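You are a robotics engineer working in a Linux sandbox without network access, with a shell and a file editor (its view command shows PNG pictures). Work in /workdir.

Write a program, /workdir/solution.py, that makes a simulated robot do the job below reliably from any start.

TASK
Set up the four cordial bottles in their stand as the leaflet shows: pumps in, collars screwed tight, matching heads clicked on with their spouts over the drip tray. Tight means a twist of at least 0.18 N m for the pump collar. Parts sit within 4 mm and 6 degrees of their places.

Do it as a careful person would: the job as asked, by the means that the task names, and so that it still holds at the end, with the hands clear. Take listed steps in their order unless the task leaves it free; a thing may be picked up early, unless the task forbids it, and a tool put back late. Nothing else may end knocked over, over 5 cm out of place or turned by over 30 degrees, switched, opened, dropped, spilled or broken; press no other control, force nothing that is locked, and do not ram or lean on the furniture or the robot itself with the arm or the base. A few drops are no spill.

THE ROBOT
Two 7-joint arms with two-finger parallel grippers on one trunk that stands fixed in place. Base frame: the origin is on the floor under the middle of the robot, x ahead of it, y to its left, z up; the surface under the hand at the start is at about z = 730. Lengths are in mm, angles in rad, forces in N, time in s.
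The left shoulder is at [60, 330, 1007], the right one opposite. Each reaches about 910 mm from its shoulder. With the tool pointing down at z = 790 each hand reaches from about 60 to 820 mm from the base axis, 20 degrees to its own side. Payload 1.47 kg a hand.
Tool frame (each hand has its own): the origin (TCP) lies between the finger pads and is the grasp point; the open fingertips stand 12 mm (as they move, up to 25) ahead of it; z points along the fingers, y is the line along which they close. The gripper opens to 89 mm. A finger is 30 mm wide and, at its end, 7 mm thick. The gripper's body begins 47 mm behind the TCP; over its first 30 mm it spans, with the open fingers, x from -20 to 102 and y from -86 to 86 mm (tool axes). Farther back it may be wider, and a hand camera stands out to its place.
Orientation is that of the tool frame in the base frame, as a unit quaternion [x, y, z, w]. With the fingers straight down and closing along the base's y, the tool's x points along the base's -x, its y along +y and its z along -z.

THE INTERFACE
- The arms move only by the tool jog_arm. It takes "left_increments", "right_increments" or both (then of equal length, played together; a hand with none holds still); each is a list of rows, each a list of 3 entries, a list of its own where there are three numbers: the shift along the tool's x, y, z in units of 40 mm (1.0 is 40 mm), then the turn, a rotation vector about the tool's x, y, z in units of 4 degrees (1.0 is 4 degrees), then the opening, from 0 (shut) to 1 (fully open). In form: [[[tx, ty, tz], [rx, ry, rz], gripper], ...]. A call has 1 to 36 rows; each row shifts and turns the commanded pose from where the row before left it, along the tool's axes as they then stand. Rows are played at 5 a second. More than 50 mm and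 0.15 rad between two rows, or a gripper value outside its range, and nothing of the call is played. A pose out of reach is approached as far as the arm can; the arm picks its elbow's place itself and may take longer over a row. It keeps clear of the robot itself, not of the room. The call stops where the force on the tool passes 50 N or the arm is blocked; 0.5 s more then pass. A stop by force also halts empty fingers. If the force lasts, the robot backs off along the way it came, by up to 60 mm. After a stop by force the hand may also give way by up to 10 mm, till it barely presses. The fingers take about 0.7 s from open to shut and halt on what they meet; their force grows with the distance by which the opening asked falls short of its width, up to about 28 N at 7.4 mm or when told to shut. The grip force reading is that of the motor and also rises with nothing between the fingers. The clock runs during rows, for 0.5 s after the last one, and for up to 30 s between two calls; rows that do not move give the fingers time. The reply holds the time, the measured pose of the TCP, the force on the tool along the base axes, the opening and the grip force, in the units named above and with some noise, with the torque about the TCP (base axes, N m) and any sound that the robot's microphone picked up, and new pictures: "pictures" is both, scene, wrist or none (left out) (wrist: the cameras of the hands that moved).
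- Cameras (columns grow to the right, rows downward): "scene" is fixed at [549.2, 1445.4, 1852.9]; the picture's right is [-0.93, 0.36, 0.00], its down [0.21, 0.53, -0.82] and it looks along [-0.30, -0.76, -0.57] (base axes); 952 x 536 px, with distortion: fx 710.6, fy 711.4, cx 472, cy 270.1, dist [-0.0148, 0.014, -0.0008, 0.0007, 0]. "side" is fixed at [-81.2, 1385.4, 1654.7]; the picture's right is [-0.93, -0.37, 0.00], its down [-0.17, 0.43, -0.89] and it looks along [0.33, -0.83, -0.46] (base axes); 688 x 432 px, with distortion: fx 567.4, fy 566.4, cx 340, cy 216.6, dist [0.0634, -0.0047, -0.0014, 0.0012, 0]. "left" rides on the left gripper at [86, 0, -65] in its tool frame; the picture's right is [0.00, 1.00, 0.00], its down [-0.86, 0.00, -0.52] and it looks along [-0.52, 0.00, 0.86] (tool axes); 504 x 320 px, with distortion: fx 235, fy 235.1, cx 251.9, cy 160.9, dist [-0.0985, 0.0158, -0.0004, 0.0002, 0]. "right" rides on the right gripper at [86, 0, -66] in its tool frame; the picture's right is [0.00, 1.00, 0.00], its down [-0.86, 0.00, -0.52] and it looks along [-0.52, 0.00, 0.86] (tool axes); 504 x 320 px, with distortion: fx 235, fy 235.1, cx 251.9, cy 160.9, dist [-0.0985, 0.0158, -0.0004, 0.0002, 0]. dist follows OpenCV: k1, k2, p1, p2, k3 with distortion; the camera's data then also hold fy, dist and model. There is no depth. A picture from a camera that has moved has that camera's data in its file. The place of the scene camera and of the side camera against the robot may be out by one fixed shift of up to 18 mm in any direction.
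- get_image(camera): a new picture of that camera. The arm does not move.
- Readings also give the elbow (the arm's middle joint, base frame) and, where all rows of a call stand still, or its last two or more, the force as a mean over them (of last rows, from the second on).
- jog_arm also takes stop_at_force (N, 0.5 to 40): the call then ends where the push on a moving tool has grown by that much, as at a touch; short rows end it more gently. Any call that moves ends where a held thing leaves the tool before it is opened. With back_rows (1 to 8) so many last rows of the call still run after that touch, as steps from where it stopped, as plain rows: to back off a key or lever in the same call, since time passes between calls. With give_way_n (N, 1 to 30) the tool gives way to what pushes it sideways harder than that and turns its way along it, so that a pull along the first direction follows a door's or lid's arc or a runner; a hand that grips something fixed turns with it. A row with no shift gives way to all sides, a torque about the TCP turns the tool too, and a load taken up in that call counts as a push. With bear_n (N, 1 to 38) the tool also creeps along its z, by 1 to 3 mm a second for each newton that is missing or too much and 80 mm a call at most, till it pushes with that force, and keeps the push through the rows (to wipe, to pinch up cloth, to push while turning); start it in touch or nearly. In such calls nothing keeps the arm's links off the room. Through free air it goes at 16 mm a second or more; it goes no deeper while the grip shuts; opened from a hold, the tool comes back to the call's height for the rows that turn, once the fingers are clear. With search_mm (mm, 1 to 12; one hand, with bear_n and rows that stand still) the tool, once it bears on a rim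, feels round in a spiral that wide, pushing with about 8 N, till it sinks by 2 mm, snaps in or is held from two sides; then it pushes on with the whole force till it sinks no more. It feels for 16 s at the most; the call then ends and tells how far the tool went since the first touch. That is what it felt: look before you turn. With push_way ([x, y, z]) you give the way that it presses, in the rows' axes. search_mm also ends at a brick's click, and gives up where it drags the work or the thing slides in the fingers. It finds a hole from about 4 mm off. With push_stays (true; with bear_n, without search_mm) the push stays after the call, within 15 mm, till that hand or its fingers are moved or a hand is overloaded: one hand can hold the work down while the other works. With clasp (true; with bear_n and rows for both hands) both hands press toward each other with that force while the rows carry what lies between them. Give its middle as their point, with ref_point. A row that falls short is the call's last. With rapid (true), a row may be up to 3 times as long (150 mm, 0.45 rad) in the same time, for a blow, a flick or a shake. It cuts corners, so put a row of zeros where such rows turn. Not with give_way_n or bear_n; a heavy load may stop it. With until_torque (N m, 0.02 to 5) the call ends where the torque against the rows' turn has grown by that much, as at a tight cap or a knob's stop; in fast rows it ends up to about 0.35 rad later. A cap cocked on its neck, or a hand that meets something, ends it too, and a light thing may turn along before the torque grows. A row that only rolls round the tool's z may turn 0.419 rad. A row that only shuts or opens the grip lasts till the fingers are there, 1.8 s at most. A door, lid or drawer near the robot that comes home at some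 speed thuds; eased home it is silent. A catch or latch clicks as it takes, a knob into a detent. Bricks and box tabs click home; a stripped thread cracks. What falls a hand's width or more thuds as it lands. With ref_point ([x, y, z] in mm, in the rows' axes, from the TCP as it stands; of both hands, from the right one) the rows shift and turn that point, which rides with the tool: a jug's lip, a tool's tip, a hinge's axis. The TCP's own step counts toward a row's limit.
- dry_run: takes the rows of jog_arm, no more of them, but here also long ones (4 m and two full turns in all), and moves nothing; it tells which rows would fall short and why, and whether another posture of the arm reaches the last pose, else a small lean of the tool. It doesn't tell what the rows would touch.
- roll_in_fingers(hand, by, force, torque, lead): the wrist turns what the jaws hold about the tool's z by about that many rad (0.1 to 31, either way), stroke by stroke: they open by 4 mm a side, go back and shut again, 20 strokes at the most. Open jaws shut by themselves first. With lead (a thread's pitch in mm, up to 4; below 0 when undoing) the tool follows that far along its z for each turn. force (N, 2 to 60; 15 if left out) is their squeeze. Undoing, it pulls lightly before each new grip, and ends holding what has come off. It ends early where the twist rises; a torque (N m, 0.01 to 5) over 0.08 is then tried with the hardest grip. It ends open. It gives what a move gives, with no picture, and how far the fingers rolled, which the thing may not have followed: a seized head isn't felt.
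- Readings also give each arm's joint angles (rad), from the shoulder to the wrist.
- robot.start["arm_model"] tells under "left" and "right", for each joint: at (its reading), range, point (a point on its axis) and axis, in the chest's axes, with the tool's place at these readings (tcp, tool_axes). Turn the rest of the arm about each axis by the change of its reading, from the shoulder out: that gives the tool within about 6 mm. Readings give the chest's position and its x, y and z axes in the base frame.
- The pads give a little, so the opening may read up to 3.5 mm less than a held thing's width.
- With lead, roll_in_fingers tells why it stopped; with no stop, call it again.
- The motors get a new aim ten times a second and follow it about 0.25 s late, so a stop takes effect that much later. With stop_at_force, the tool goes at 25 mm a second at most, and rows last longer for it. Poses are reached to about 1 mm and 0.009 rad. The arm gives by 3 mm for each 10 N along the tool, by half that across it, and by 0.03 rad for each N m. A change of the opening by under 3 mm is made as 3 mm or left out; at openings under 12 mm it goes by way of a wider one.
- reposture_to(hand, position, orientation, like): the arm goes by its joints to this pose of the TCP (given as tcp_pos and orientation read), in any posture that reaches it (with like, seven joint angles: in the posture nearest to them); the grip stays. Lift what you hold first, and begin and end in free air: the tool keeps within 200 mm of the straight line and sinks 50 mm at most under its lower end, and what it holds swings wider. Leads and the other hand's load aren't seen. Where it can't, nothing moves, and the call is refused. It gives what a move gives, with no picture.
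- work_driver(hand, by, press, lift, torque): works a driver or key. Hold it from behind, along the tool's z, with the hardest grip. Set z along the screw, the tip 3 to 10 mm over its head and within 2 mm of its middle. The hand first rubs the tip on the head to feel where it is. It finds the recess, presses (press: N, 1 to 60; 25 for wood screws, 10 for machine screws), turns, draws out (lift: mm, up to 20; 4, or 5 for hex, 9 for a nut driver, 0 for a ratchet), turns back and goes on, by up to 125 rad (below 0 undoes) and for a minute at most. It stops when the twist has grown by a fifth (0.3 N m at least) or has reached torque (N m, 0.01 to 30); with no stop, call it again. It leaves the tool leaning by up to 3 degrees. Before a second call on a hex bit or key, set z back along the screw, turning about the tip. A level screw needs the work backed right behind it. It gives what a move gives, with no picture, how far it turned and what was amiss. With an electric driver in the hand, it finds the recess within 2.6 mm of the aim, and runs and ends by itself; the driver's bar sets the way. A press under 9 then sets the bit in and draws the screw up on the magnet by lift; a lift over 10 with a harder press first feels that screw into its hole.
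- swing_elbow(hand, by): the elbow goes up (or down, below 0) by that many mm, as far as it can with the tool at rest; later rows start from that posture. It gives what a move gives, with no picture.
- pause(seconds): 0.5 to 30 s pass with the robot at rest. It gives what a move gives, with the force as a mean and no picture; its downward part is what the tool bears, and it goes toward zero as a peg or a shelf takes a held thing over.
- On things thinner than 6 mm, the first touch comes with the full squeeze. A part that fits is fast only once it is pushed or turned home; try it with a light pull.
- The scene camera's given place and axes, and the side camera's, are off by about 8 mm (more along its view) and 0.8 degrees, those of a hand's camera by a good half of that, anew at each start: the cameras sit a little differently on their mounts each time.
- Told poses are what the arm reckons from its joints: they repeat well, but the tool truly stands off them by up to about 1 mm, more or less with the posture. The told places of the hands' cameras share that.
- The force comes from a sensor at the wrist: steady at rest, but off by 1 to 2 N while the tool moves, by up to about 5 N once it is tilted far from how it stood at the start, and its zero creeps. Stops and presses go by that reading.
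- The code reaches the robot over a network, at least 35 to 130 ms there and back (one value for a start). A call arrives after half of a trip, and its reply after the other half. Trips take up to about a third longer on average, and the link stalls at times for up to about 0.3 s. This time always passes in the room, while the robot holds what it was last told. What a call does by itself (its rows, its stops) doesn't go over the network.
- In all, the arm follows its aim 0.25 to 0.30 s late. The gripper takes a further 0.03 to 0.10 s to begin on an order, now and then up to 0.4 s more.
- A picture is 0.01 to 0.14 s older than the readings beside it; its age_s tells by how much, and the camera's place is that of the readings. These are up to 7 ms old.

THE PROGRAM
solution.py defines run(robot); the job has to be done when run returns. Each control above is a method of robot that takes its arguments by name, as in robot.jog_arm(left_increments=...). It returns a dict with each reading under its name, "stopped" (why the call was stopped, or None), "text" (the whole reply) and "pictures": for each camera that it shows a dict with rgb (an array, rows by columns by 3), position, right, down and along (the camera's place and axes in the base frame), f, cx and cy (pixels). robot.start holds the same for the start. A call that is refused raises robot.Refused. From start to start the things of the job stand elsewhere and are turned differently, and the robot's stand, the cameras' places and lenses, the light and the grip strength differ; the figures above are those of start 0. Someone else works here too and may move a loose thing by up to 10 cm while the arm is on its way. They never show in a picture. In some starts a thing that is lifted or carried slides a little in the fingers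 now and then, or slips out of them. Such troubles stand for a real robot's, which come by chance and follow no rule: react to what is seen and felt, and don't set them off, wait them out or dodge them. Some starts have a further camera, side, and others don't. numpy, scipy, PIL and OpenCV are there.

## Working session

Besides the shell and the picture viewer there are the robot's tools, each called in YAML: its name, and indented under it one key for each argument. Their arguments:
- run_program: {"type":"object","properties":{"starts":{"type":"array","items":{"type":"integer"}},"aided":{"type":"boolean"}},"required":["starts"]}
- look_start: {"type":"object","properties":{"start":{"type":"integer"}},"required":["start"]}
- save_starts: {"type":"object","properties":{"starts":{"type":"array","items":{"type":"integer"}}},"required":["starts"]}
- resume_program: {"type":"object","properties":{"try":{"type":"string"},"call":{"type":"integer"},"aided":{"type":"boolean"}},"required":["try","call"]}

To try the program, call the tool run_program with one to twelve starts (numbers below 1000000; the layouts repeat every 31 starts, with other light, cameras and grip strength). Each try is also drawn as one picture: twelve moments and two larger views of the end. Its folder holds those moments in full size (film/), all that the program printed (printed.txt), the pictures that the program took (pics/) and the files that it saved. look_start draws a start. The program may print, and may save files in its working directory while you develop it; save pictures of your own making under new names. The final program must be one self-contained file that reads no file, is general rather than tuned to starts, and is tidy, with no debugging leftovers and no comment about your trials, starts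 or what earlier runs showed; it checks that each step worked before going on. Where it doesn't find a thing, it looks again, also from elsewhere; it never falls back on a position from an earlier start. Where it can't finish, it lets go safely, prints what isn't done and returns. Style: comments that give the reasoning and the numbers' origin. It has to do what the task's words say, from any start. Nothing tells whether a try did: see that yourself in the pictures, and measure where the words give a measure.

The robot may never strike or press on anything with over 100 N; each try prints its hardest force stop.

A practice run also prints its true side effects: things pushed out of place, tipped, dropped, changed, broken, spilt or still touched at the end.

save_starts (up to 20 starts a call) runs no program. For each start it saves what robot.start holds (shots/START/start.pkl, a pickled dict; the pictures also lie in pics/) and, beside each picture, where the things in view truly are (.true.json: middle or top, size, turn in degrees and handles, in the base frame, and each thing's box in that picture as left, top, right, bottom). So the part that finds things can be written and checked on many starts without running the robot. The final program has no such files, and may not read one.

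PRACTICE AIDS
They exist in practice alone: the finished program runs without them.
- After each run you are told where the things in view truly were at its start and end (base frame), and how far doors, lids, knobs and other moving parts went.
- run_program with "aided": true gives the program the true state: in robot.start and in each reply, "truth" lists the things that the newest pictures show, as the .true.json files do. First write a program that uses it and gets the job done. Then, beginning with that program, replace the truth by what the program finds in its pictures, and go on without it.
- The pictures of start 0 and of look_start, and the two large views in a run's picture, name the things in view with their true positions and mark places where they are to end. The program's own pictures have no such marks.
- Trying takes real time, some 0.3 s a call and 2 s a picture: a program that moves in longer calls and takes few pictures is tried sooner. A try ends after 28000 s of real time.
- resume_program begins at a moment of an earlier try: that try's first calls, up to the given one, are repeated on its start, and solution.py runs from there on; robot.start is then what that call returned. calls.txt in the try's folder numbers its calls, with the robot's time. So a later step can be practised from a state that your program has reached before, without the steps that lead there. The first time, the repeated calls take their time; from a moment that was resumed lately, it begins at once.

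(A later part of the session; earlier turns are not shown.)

```bash
cd /workdir && cat src/p1_shapes.py src/p2_vision.py
```

```text
"""Set up four cordial bottles in their stand: bottles, pumps, collars, heads.

Every thing has a measured model made of convex solids. The same models are
fitted to the edges in the hand cameras' pictures and are used to keep the hands
clear of their surroundings. Lengths are in mm; poses are 4 x 4 matrices.
"""
import collections
import functools
import heapq
import itertools

import cv2
import numpy as np
from scipy.spatial import ConvexHull
from scipy.spatial.transform import Rotation

TABLE = 730.0               # given
MAT = TABLE + 6.0           # top of the two grey mats that the parts come on
UP = np.array([0.0, 0.0, 1.0])


# ---------------------------------------------------------------- poses

def shift(x=0.0, y=0.0, z=0.0):
    pose = np.eye(4)
    pose[:3, 3] = x, y, z
    return pose


def turn(axis, degrees):
    pose = np.eye(4)
    pose[:3, :3] = Rotation.from_euler(axis, degrees, degrees=True).as_matrix()
    return pose


def from_step(step):
    """The pose for six numbers: a shift and a rotation vector."""
    pose = shift(*step[:3])
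    pose[:3, :3] = cv2.Rodrigues(np.asarray(step[3:], float))[0]
    return pose


def to_step(pose):
    return np.r_[pose[:3, 3], Rotation.from_matrix(pose[:3, :3]).as_rotvec()]


def inv(pose):
    return np.linalg.inv(pose)


def apply(pose, points):
    """Points carried by one pose, or by each of a stack of poses."""
    return points @ np.swapaxes(pose[..., :3, :3], -1, -2) + pose[..., None, :3, 3]


def norm(vectors):
    return np.linalg.norm(vectors, axis=-1)


def yaw_of(pose):
    return np.degrees(np.arctan2(pose[1, 0], pose[0, 0]))


def tilt_of(pose):
    return np.degrees(np.arccos(np.clip(pose[2, 2], -1, 1)))


def raised(pose, height, way=UP):
    return shift(*(height * way)) @ pose


def wrap(degrees, period=360.0):
    return (degrees + period / 2) % period - period / 2


DOWN = turn("y", 180)       # fingers down, the camera on the robot's side


# ---------------------------------------------------------------- shapes

class Solid:
    """A convex piece: its corner points and the planes that bound it."""

    def __init__(self, *points):
        self.points = np.vstack(points).astype(float)
        self.planes = np.unique(ConvexHull(self.points).equations.round(3), axis=0)


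def ring(radius, z, half=0.0):
    """A circle, or a square of that half width whose corners have the radius."""
    angle = (np.arange(32) + 0.5) * np.pi / 16
    way = np.c_[np.cos(angle), np.sin(angle)]
    return np.c_[radius * way + max(half - radius, 0) * np.sign(way), np.full(32, z)]


def turned(*profile):
    return Solid(*(ring(radius, z) for radius, z in profile))


def box(xs, ys, zs):
    return Solid(list(itertools.product(xs, ys, zs)))


def rectangle(xs, ys, z):
    return np.array([(xs[i], ys[j], z) for i, j in ((0, 0), (1, 0), (1, 1), (0, 1))], float)


def disc(centre, axis, radius):
    across = np.linalg.svd([axis])[2][1:]
    return centre + ring(radius, 0)[::2, :2] @ across


def rod(start, end, radius):
    axis = np.subtract(end, start)
    return Solid(disc(start, axis, radius), disc(end, axis, radius))


class Shape:
    """Solids, closed lines for the sharp edges that show inside their outline, and
    finer lines that only show in the hand."""

    def __init__(self, solids, lines=(), fine=()):
        self.solids, self.lines, self.fine = solids, lines, fine
        self.points = np.vstack([solid.points for solid in solids])
        self.low, self.high = self.points.min(0), self.points.max(0)

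    def skin(self):
        """Points about 9 mm apart on the surface, the corners among them."""
        points = [self.points]
        for solid in self.solids:
            for corners in solid.points[ConvexHull(solid.points).simplices]:
                n = int(norm(corners - np.roll(corners, 1, 0)).max() / 5) + 1
                shares = [(i, j, n - i - j) for i in range(n + 1) for j in range(n + 1 - i)]
                points.append(np.array(shares) @ corners / n)
        points = np.vstack(points)
        return np.vstack([points[np.unique(np.round(points / 9), axis=0, return_index=True)[1]],
                          self.points[np.unique(np.round(self.points / 4), axis=0, return_index=True)[1]]])

    def gap(self, points):
        """How far points are outside the shape at least; below zero inside it."""
        return np.min([(s.planes[:, :3] @ points.T + s.planes[:, 3:]).max(0) for s in self.solids], 0)

    def nearness(self, eye, points, grow):
        """For rays from the eye, the distance to the point over the distance at which
        they meet the grown shape: above 1 it hides the point, at 0 it is missed."""
        rays, nearest = np.float32(points - eye).T, np.zeros(len(points))
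        for solid in self.solids:
            outside = solid.planes[:, :3] @ eye + solid.planes[:, 3] - grow + 1e-5
            cuts = np.float32(solid.planes[:, :3] / -outside[:, None]) @ rays
            enter = cuts[outside > 0].min(0, initial=np.inf)
            leave = cuts[outside < 0].max(0, initial=0)
            nearest = np.maximum(nearest, np.where(enter > leave, enter, 0))
        return nearest


# The sizes below were measured in close, calibrated pictures of each thing.
# Each has its origin under the middle of its foot and z along its axis.
POCKET_X = (-105, -35, 35, 105)     # left to right, seen from the drip tray (-y)
POCKET_Y, POCKET_FLOOR, POCKET_RIM, TRAY = 27.5, 16, 56, 21.5
STAND = Shape([box((-144.1, 144.1), (-11.9, 67), (0, POCKET_RIM)),
               box((-144.1, 144.1), (-67, 0), (0, 16))],
              [rectangle((x - 26.8, x + 26.8), (0.1, 54.9), POCKET_RIM) for x in POCKET_X]
              + [rectangle((-134, 134), (-61.3, -17.5), TRAY)])
SLOT_X = (-93, -31, 31, 93)         # where the rack holds the pumps, 8 above its foot
RACK = Shape([box((-130, 130), (-15, 15), (108, 130)),
              box((-130, -122), (-15, 15), (0, 109)), box((122, 130), (-15, 15), (0, 109))],
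             [rectangle((-130, 130), (-15, 15), 130)])
LEAFLET_LEAN = shift(z=4) @ turn("x", -32)
LEAFLET = Shape([Solid(apply(LEAFLET_LEAN, box(     # many points, as some may be behind a camera
    np.linspace(-213, 213, 9), (0, 4), np.linspace(0, 310, 8)).points))])
BOTTLE = Shape([Solid(ring(5.5, 0, 22.8), ring(8.2, 2.4, 25.5), ring(8.2, 116.4, 25.5), ring(15.8, 123.6)),
                turned((13.4, 120), (13.4, 142))], [ring(10.5, 142), ring(8, 117.7, 23.7)])
PUMP = Shape([turned((3.2, 0), (3.2, 84)), turned((3.2, 78.5), (8.3, 88.3), (8.3, 123)),    # tube, body
              turned((13.1, 121.6), (13.1, 122.6), (12.4, 123.3)),                          # flange
              turned((7.5, 123), (7.5, 140.5), (6.7, 141.3)), turned((4, 140), (4, 161.1), (3, 162.1))],
             [ring(3, 162.1), ring(7.1, 141.1), ring(7.5, 123.3), ring(12.4, 123.3)])
COLLAR = Shape([turned((17.7, 0), (17.7, 17.2), (16.8, 19))], [ring(8.2, 19), ring(14.5, 0)], [ring(16.8, 19)])
HEAD = Shape([turned((10.7, 0), (10.7, 15)), turned((12.8, 13.7), (12.8, 23.3), (11.1, 25)),
              rod((0, -10, 19.4), (0, -50.5, 18.3), 2.85),                      # the spout
              rod((0, -49.5, 18.3), (0, -55.6, 12.2), 2.85)],
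             [ring(4.5, 0)], [ring(11.1, 25), ring(12.8, 23.3)])


def resting(shape, turned_by, span):
    """A way to rest, midway between table and mat height, and the span of yaws that differ."""
    return shift(z=TABLE + 3 - apply(turned_by, shape.points)[:, 2].min()) @ turned_by, span


RESTS = {
    STAND: [(shift(z=TABLE), 360)], LEAFLET: [(shift(z=TABLE), 360)], RACK: [(shift(z=MAT), 180)],
    BOTTLE: [resting(BOTTLE, shift(), 90), resting(BOTTLE, turn("x", 90), 360)],
    PUMP: [(shift(z=MAT + 8), 1), resting(PUMP, turn("x", 85.3), 360)],     # in the rack, or lying
    COLLAR: [resting(COLLAR, turn("y", a), span) for a, span in ((0, 1), (180, 0), (90, 360))],
    HEAD: [resting(HEAD, turn("yx", a), 360) for a in ((0, 0), (180, 0), (82, 10), (-82, 10))]}


def tip_of(width):
    """The fingertips' z: they swing on 55 mm links and stand at 12 when open."""
    return np.sqrt(55.0 ** 2 - (width / 2 - 9) ** 2) - 30.04


def finger_solids(width):
    """For each finger the pad, the plate behind it, the rib on that and the inner link."""
    y, tip, solids = width / 2, tip_of(width), []
    pad = ring(3, 0)[:, :2]
    pad += np.sign(pad) * (11.6, 15.8) + (0, tip - 20.2)
    for side in (-1, 1):
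        solids += [Solid(*(np.insert(pad, 1, side * (y + depth), 1) for depth in (0.1, 3))),
                   box((-15.8, 15.8), (side * (y + 1.9), side * (y + 7.05)), (tip - 39.3, tip - 2.5)),
                   box((-8, 8), (side * (y + 3), side * (y + 13.8)), (tip - 45, tip - 11.8)),
                   link(side, 13.1, (y + 11, tip - 46), (20, -76))]
    return solids


def link(side, half, *pivots):
    return Solid(*(disc((x, side * y, z), (1, 0, 0), 6.1) for x in (-half, half) for y, z in pivots))


@functools.lru_cache(None)
def hand_shape(width):
    """The whole hand at an opening in whole mm, in the tool frame."""
    swing = np.arcsin((width / 2 - 9) / 55) + 0.48
    solids = finger_solids(width) + [
        link(side, 7, (width / 2 + 11, tip_of(width) - 46), (35, -91),
             (35 + 49 * np.sin(swing), -91 + 49 * np.cos(swing))) for side in (-1, 1)]
    body = Solid(*(rectangle((-x, x), (-y, y), z) for x, y, z in (
        (25, 35, -47), (14, 51, -47), (37, 22, -125), (22, 50, -125))), ring(41, -160))
    plug = box((-54, -30), (-16, 16), (-120, -82))
    camera = box((-12, 12), (-12, 12), (-12, 12)).points
    return Shape(solids + [body, plug, rod((30, 0, -122), (85, 0, -86), 6),
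                           Solid(apply(shift(90, 0, -83) @ turn("y", -31), camera))])


class Thing:
    def __init__(self, name, shape, colour=None, pose=None):
        self.name, self.shape, self.colour, self.pose = name, shape, colour, pose
        self.base = None        # the thing that it sits in or on, if any
        self.lay = None         # the pose that it was last picked up from
        self.missed_at = np.zeros(3)    # where a close look last failed to show it

    def at(self, pose):
        return Thing(self.name, self.shape, self.colour, pose)

    def nearness(self, eye, points, grow):
        local = apply(inv(self.pose), np.vstack([eye, points]))
        return self.shape.nearness(local[0], local[1:], grow)

    @property
    def middle(self):
        return apply(self.pose, (self.shape.low + self.shape.high)[None] / 2)[0]

    @property
    def lowest(self):
        return apply(self.pose, self.shape.points)[:, 2].min()

    @property
    def radius(self):
        return norm(self.shape.high - self.shape.low) / 2


# ---------------------------------------------------------------- pictures

FOCAL, CANVAS = 235.0, np.array([568, 352])     # pinhole that holds a hand camera's picture
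PINHOLE = np.array([[FOCAL, 0, CANVAS[0] / 2], [0, FOCAL, CANVAS[1] / 2], [0, 0, 1]])


def sample(image, pixels):
    if not pixels.size:
        return np.zeros(pixels.shape[:2] + image.shape[2:])
    return cv2.remap(image, pixels.astype(np.float32), None, cv2.INTER_LINEAR)


def ramp(value, zero, one):
    return np.clip((value - zero) / (one - zero), 0, 1)


class View:
    """A hand camera's picture, rid of lens distortion, with the camera's pose."""

    def __init__(self, picture, pose, blockers, gain=1.0):
        lens = np.array([[picture["f"], 0, picture["cx"]],
                         [0, picture.get("fy", picture["f"]), picture["cy"]], [0, 0, 1]])
        source = cv2.initUndistortRectifyMap(lens, np.array(picture.get("dist", np.zeros(5))),
                                             None, PINHOLE, CANVAS, cv2.CV_32FC2)[0]
        rgb = np.float32(picture["rgb"]) / 255
        self.rgb = cv2.remap(rgb, source, None, cv2.INTER_CUBIC, borderMode=cv2.BORDER_REPLICATE)
        self.pose, self.gain = pose, gain
        self.masks = {}
        # The palm can show in the lowest rows.
        self.clear = sample(np.ones(rgb.shape[:2], np.uint8)[:-20], source)
        for thing in blockers:
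            self.clear &= 1 - self.silhouette(thing)
        self.clear = cv2.erode(self.clear, np.ones((5, 5), np.uint8))

    @property
    def eye(self):
        return self.pose[:3, 3]

    def project(self, points):
        local = (points - self.eye) @ self.pose[:3, :3]
        return FOCAL * local[..., :2] / np.maximum(local[..., 2:], 1) + CANVAS / 2

    def ahead(self, points):
        """Those of the points that lie well in front of the camera."""
        return points[(points - self.eye) @ self.pose[:3, 2] > 0.2 * norm(points - self.eye) + 12]

    def silhouette(self, thing):
        image = np.zeros(CANVAS[::-1], np.uint8)
        for solid in thing.shape.solids:
            points = self.ahead(apply(thing.pose, solid.points))
            if len(points):
                hull = cv2.convexHull(np.int32(16 * self.project(points)))
                cv2.fillConvexPoly(image, hull, 1, shift=4)
        return image

    def depth(self, things):
        """The distance from the camera to the nearest of the things, for each pixel."""
        image = np.full(CANVAS[::-1], 1e4, np.float32)
        for thing in things:
            rows, columns = np.nonzero(self.silhouette(thing))
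            rays = np.c_[np.c_[columns, rows] - CANVAS / 2, np.full(len(rows), FOCAL)]
            near = thing.nearness(self.eye, apply(self.pose, rays / norm(rays)[:, None]), 1.0)
            image[rows, columns] = np.minimum(image[rows, columns], 1 / (near + 1e-4))
        return image

    def mask(self, colour):
        """How much each pixel looks like that colour, from 0 to 1."""
        if colour not in self.masks:
            self.masks[colour] = np.float32(colour_mask(self.rgb * self.gain, colour))
        return self.masks[colour]


def colour_mask(rgb, colour):
    """The limits lie between the colours as measured with the table's wood at WOOD:
    hue 3 red, 26 the stand, 35 the table, 47 yellow, 139 green, 181 teal."""
    rgb = np.float32(np.clip(cv2.GaussianBlur(rgb, None, 0.5), 0.01, None))
    hue, saturation, value = cv2.split(cv2.cvtColor(rgb, cv2.COLOR_RGB2HSV))

    def band(centre, half, fade):
        return ramp(abs(wrap(hue - centre)), half + fade, half) * ramp(value * saturation, 0.04, 0.09)

    # Grey things differ from their background only by degree, so these masks are slopes.
    if colour == "black":
        return 1.6 * ramp(np.log(value), -0.3, -3.0) * ramp(value * saturation, 0.2, 0.07)
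    if colour == "white":
        return ramp(np.log(rgb.min(2)), -1.3, -0.1) * ramp(saturation, 0.5, 0.2)
    if colour == "pale":        # white, also in shade or tinged by light from the wood
        return ramp(saturation - 0.1 * band(42, 12, 8), 0.26, 0.16) * ramp(value, 0.15, 0.25)
    if colour == "edge":
        step = cv2.morphologyEx(rgb, cv2.MORPH_GRADIENT, np.ones((3, 3), np.uint8))
        return ramp(norm(step), 0.05, 0.15) * cv2.dilate(ramp(saturation, 0.25, 0.15), None)
< truncated lines 354-368 >
...  grid = np.stack(np.meshgrid(np.arange(380, 720, 8), np.arange(-550, 600, 8), TABLE), -1)[:, :, 0]
    rgb = np.vstack([sample(v.rgb, v.project(grid))[sample(v.clear, v.project(grid)) > 0]
                     for v in views])
    rgb = rgb[rgb[:, 1] > np.percentile(rgb[:, 1], 30)]
    redness = rgb[:, 0] / (rgb[:, 2] + 0.01)
    return WOOD / np.median(rgb[redness > np.median(redness)], axis=0)


def outline(thing, view, others=()):
    """Points 2 px apart on a thing's visible edges, with their normals in the
    picture, and whether they are on its border against the background."""
    points, normals = [np.zeros((0, 3))], [np.zeros((0, 2))]
    lines = [*thing.shape.lines, *(thing.shape.fine if norm(thing.middle - view.eye) < 200 else ())]
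    for corners, solid in [(solid.points, True) for solid in thing.shape.solids] + [(line, False) for line in lines]:
        corners = view.ahead(apply(thing.pose, corners))
        if len(corners) < 4:
            continue
        pixels = view.project(corners)
        order = cv2.convexHull(np.float32(pixels), returnPoints=False)[:, 0] if solid \
            else np.arange(len(corners))
        order = np.r_[order, order[0]]
        sides = np.diff(pixels[order], axis=0)
        length = np.r_[0, np.cumsum(norm(sides) + 1e-6)]
        along = np.arange(0, length[-1], 2.0)
        points.append(np.stack([np.interp(along, length, c) for c in corners[order].T], 1))
        normals.append(sides[np.searchsorted(length, along, "right") - 1, ::-1] * (1, -1))
    points, normals = np.vstack(points), np.vstack(normals)
    normals /= norm(normals)[:, None] + 1e-9

    seen = sample(view.clear, view.project(points)[None])[0] > 0
    seen &= thing.nearness(view.eye, points, -0.15) < 1
    for other in others:
        if other is not thing and in_front(other, thing, view):
            seen &= other.nearness(view.eye, points, 1.0) < 1.02
    points, normals = points[seen], normals[seen]
    beside = points + normals @ view.pose[:3, :2].T * 1.5 / FOCAL * norm(points - view.eye)[:, None]
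    return points, normals, thing.nearness(view.eye, beside, 0) == 0


def in_front(other, thing, view):
    ray, offset = thing.middle - view.eye, other.middle - view.eye
    part = np.clip(offset @ ray / (ray @ ray), 0, 1)
    return norm(offset - part * ray) < other.radius + part * thing.radius


# ---------------------------------------------------------------- fitting

class Edges:
    """Edge strength in a picture along the normals through a thing's outline."""

    def __init__(self, thing, view, others, reach, by_colour=False):
        self.view = view
        points, normals, border = outline(thing, view, others)
        glare = thing.shape is COLLAR and norm(thing.middle - view.eye) < 260   # as bright as the mat
        pale = by_colour and thing.shape is PUMP                                # it hardly differs from grey
        by_colour = by_colour and not glare and thing.colour not in ("edge", "white")
        keep = border if by_colour else np.ones(len(points), bool)
        self.points, self.normals, self.start = points[keep], normals[keep], view.project(points[keep])
        self.offsets = np.arange(-reach - 1, reach + 1.1, 0.5)
        if not keep.any():
            return
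        taps = np.arange(-reach - 1.5, reach + 1.6, 0.5)
        pixels = self.start[:, None] + taps[:, None] * self.normals[:, None]
        tangents = self.normals[:, None, ::-1] * (0.7, -0.7)
        image = view.mask(thing.colour) if by_colour else view.rgb
        values = sum(sample(image, pixels + k * tangents) for k in (-1, 0, 1)) / 3
        fall = values[:, :-2] - values[:, 2:]
        self.strength = 0.2 * np.maximum(fall, 0) if by_colour else norm(fall)
        before, here, after = self.strength[:, :-2], self.strength[:, 1:-1], self.strength[:, 2:]
        peak = (here > before) & (here >= after)
        self.peaks = self.offsets[1:-1] + peak * 0.25 * (after - before) \
            / np.maximum(2 * here - before - after, 1e-6)
        # Grain makes steps of up to 0.02 a pixel; from 0.06 on, an edge is plain.
        self.trust = peak * here ** 2 / (here ** 2 + 0.04 ** 2)
        self.appeal = peak * here ** 0.7
        if pale:
            self.trust *= sample(view.mask("pale"), pixels[:, 2:-2] - 2 * self.normals[:, None])

    def moved(self, motion):
        return ((self.view.project(apply(motion, self.points)) - self.start) * self.normals).sum(-1)

    def match(self, motion, spread):
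        """For each point, the way to the likeliest edge, and a weight for it."""
        miss = self.peaks - self.moved(motion)[:, None]
        best = (self.appeal * np.exp(-0.5 * (miss / (1.5 * spread)) ** 2)).argmax(1)
        chosen = np.arange(len(best)), best
        return miss[chosen], self.trust[chosen] / (1 + (miss[chosen] / spread) ** 2)


def fit(sights, frame, sigma, others=(), reach=8):
    """The motion that brings things onto the edges in pictures. `sights` pairs views
    with things at their expected poses, which they may leave together by about `sigma`
    along and about the axes of `frame`. The search narrows from `reach` pixels: first to
    the border of a thing's colour, which is hard to mistake, then to the sharp edges."""
    nudges = np.array([0.05] * 3 + [5e-4] * 3)
    step, prior = np.zeros(6), np.diag(1 / np.square(np.maximum(sigma, 1e-5)))
    first = sights[0][1][0]
    if first.shape in (PUMP, COLLAR):       # their turn about their own axis can't be seen
        prior[3:, 3:] += 1e8 * np.outer(*[first.pose[:3, 2] @ frame[:3, :3]] * 2)

    def motion(step):
        return frame @ from_step(step) @ inv(frame)

    for pixels in (r for r in (30, 20, 13, 8, 4, 2, 1.2) if r <= reach):
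        start, edges = motion(step), []
        for view, things in sights:
            moved = [thing.at(start @ thing.pose) for thing in things]
            edges += [Edges(thing, view, [*others, *moved], pixels, pixels > 2) for thing in moved]
        edges = [e for e in edges if len(e.points)]
        for spread in pixels * np.array([0.8, 0.6, 0.45, 0.35]) if edges else ():
            motions = np.array([motion(step + d) for d in np.vstack([np.zeros(6), np.diag(nudges)])]) @ inv(start)
            moved = np.hstack([e.moved(motions) for e in edges])
            slope = (moved[1:] - moved[0]) / nudges[:, None]
            miss, weight = np.hstack([e.match(motions[0], spread) for e in edges])
            weight /= max(spread, 1) ** 2
            step += np.linalg.solve(slope * weight @ slope.T + prior, slope * weight @ miss - prior @ step)
    return motion(step)


def fitted(thing, views, frame, sigma, others=(), reach=8):
    return thing.at(fit([(view, [thing]) for view in views], frame, sigma, others, reach) @ thing.pose)


def matched(things, views, others, by_colour=False):
    """The share of the outline of one or more things that lies on edges, or on their colours'
    borders. A match on one side only, as along a mat's edge, is discounted, and twenty
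    points count as missed, so that a mere glimpse proves little."""
    total, count = 0.0, 20
    for thing, view in itertools.product(np.atleast_1d(things), views):
        edges = Edges(thing, view, others, 2, by_colour)
        if len(edges.points):
            weight = edges.match(np.eye(4), 1.3 if by_colour else 0.8)[1]
            total += max(weight.sum() - norm((weight - weight.mean()) @ edges.normals), 0)
            count += len(weight)
    return total / count


def agreement(things, views, others):
    """From 0 to 1, how well both edges and colours bear out that the things are there."""
    return np.sqrt(matched(things, views, others) * matched(things, views, others, True))


def spun(part, views, span=180):
    """A fit loses a head's thin spout if that is 10 degrees off. So where the colour shows
    the spout in another direction, this gives the head's pose turned that way, in a list."""
    if part.shape is not HEAD:
        return []
    yaws, votes = np.arange(-span, span, 2), 0
    poses = np.array([part.pose @ turn("z", yaw) for yaw in yaws])
    for view, (aside, weight) in itertools.product(views, ((0, 2), (-7, -1), (7, -1))):
        pixels = view.project(apply(poses, np.linspace((aside, -26, 19), (aside, -50, 18.3), 9)))
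        votes += weight * (sample(view.mask(part.colour), pixels) * sample(view.clear, pixels)).sum(1)
    return [poses[np.argmax(votes)]] if abs(yaws[np.argmax(votes)]) > 4 else []


def levelled(part):
    """The part turned into the nearest plain rest, and by how many degrees it is tipped from that."""
    upward = max((rest[2, :3] for rest, _ in RESTS[part.shape]), key=lambda up: up @ part.pose[2, :3])
    level = Rotation.align_vectors([UP], [part.pose[:3, :3] @ upward])[0].as_rotvec()
    return part.at(from_step(np.r_[part.middle, level]) @ shift(*-part.middle) @ part.pose), np.degrees(norm(level))


def settle(part, views, others, reach=8):
    """Fit a part that lies about. It may be tipped from a mat's edge down to the table, which
    makes 11 degrees or more; a fit within 7 degrees of a plain rest is levelled. Pictures
    tell height poorly, so it is only used to choose between the table and a mat."""
    for pixels in (reach, 2):
        part = fitted(part, views, shift(*part.middle), (15, 15, 3, 0.15, 0.15, 0.3), others, pixels)
    level, tipped = levelled(part)
    part = level if tipped < 7 else part
    if part.lowest < MAT + 4:
        part.pose = raised(part.pose, (MAT if part is level and part.lowest > TABLE + 3 else TABLE) - part.lowest)
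    return fitted(part, views, shift(*part.middle), (15, 15, 0, 0, 0, 0.3), others, min(reach, 4))


# ---------------------------------------------------------------- searching

CELL = 4.0
GRID = np.stack(np.meshgrid(np.arange(180, 1140, CELL), np.arange(-760, 800, CELL), indexing="ij"), -1)


@functools.lru_cache(None)
def probes(shape, number):
    """Points in a resting shape and points beside it, as seen from above."""
    rest = RESTS[shape][number][0]
    if shape is RACK:           # grey on grey: known by the edges of its bar alone
        edge = np.array([(x, y, 130) for x in range(-130, 131, 10) for y in (-15, 15)]
                        + [(x, y, 130) for x in (-130, 130) for y in range(-12, 13, 3)])
        return apply(rest, edge), apply(rest, np.vstack([edge * (1.07, 1.6, 1), edge * (0.93, 0.4, 1)]))
    if shape is LEAFLET:        # only its margin is plain white
        margin = np.array([(x, 0, -150) for x in range(-200, 201, 16)]
                          + [(x, 0, z) for x in (-207, 207) for z in range(-140, 0, 14)])
        return [apply(rest @ LEAFLET_LEAN @ shift(z=156), margin * scale) for scale in (1, 1.08)]
    # The stand's tray is not brown, and a pump's thin tube hardly shows.
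    solids = {STAND: shape.solids[:1], PUMP: shape.solids[2 - number:]}.get(shape, shape.solids)
    thing, random = Thing("", Shape(solids), pose=rest), np.random.default_rng(0)
    inner = apply(rest, np.vstack([random.dirichlet(np.full(len(s.points), 2 / len(s.points)),
                                                    48 // len(solids)) @ s.points for s in solids]))
    angle = 2.4 * np.arange(len(inner))

    def walked_out(grow):
        points = inner.copy()
        for _ in range(450):
            within = thing.nearness(1e5 * UP, points, grow) > 0
            points[within, :2] += np.c_[np.cos(angle), np.sin(angle)][within]
        return points

    return np.vstack([inner, walked_out(-1.9)]), walked_out(6)


def search(thing, riders, views, others, wanted, lift):
    """Likely poses for things of this look on the table, or `lift` above it. The pictures
    vote on a grid for the colour, and each way of resting is swept over the votes at all
    turns. Bottles that ride on the thing hide much of it, so their colours count too."""
    depths = [np.where(view.clear, view.depth(others), 0) for view in views]

    @functools.lru_cache(None)
    def votes(colour, z):
        points = np.float32(np.insert(GRID, 2, z, -1))
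        total, count = 0, 0.5   # half a vote against, so that barely seen places lose
        for view, depth in zip(views, depths):
            pixels = view.project(points)
            seen = sample(depth, pixels) > norm(points - view.eye) - 6
            total, count = total + seen * sample(view.mask(colour), pixels), count + seen
        return (np.pad(np.float32(total / count), 75),
                np.pad(np.float32((total + 0.25) / count) ** 2, 75, constant_values=1))

    def mean_vote(points, layer, colour=thing.colour):
        return sum(votes(colour, int(z * CELL))[layer][75 + i:75 + i + len(GRID), 75 + j:75 + j + GRID.shape[1]]
                   for i, j, z in np.int32(np.round(points / CELL))) / len(points)

    for number, (rest, span) in enumerate(RESTS[thing.shape]):
        inner, outer = probes(thing.shape, number)
        middle = inner[:, :2].mean(0)
        peaks = []
        for yaw in np.arange(0, span, np.degrees(2 * CELL / norm(inner[:, :2] - middle).max())):
            spin = turn("z", yaw) @ shift(*-middle, lift)
            score = mean_vote(apply(spin, inner), 0) - np.sqrt(mean_vote(apply(spin, outer), 1))
            for bottle in (rider for rider in riders if rider.shape is BOTTLE):
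                points = apply(spin @ rest @ inv(thing.pose) @ bottle.pose, ring(20, 100)[::4])
                score += mean_vote(points, 0, bottle.colour) / 2
            for _ in range(wanted + 2):
                i, j = np.unravel_index(score.argmax(), score.shape)
                peaks.append((score[i, j], shift(*GRID[i, j]) @ spin))
                cv2.circle(score, (j, i), 6, -9, -1)
        tried = []
        for _, place in sorted(peaks, key=lambda peak: -peak[0]):
            points = apply(place, inner)
            if len(tried) < wanted + 3 and all(norm(points - p).mean() > 25 for p in tried):
                tried.append(points)
                yield place @ rest


def calibrate(views, widths, mount):
    """The camera's true pose on the hand, from how it sees the fingers. It is off the
    told one by some 4 mm and 0.3 degrees along and about each axis."""
    fingers = [[Thing("fingers", Shape(finger_solids(w)), "black", np.eye(4))] for w in widths]
    return inv(fit(list(zip(views, fingers)), mount, [4] * 3 + [0.005] * 3, reach=30)) @ mount


def true_up(views, things, mount):
    """The fingers fix the camera's direction only roughly. Things of known height, seen
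    from opposite sides, correct it. The views are changed to suit."""
    tools = [view.pose @ inv(mount) for view in views]
    for view in views:
        view.pose = mount
    sights = [(view, [thing.at(inv(tool) @ thing.pose) for thing in things]) for view, tool in zip(views, tools)]
    mount = inv(fit(sights, shift(z=10), (0, 0, 0, 0.005, 0.005, 0.005), reach=4)) @ mount
    for view, tool in zip(views, tools):
        view.pose = tool @ mount
    return mount
```

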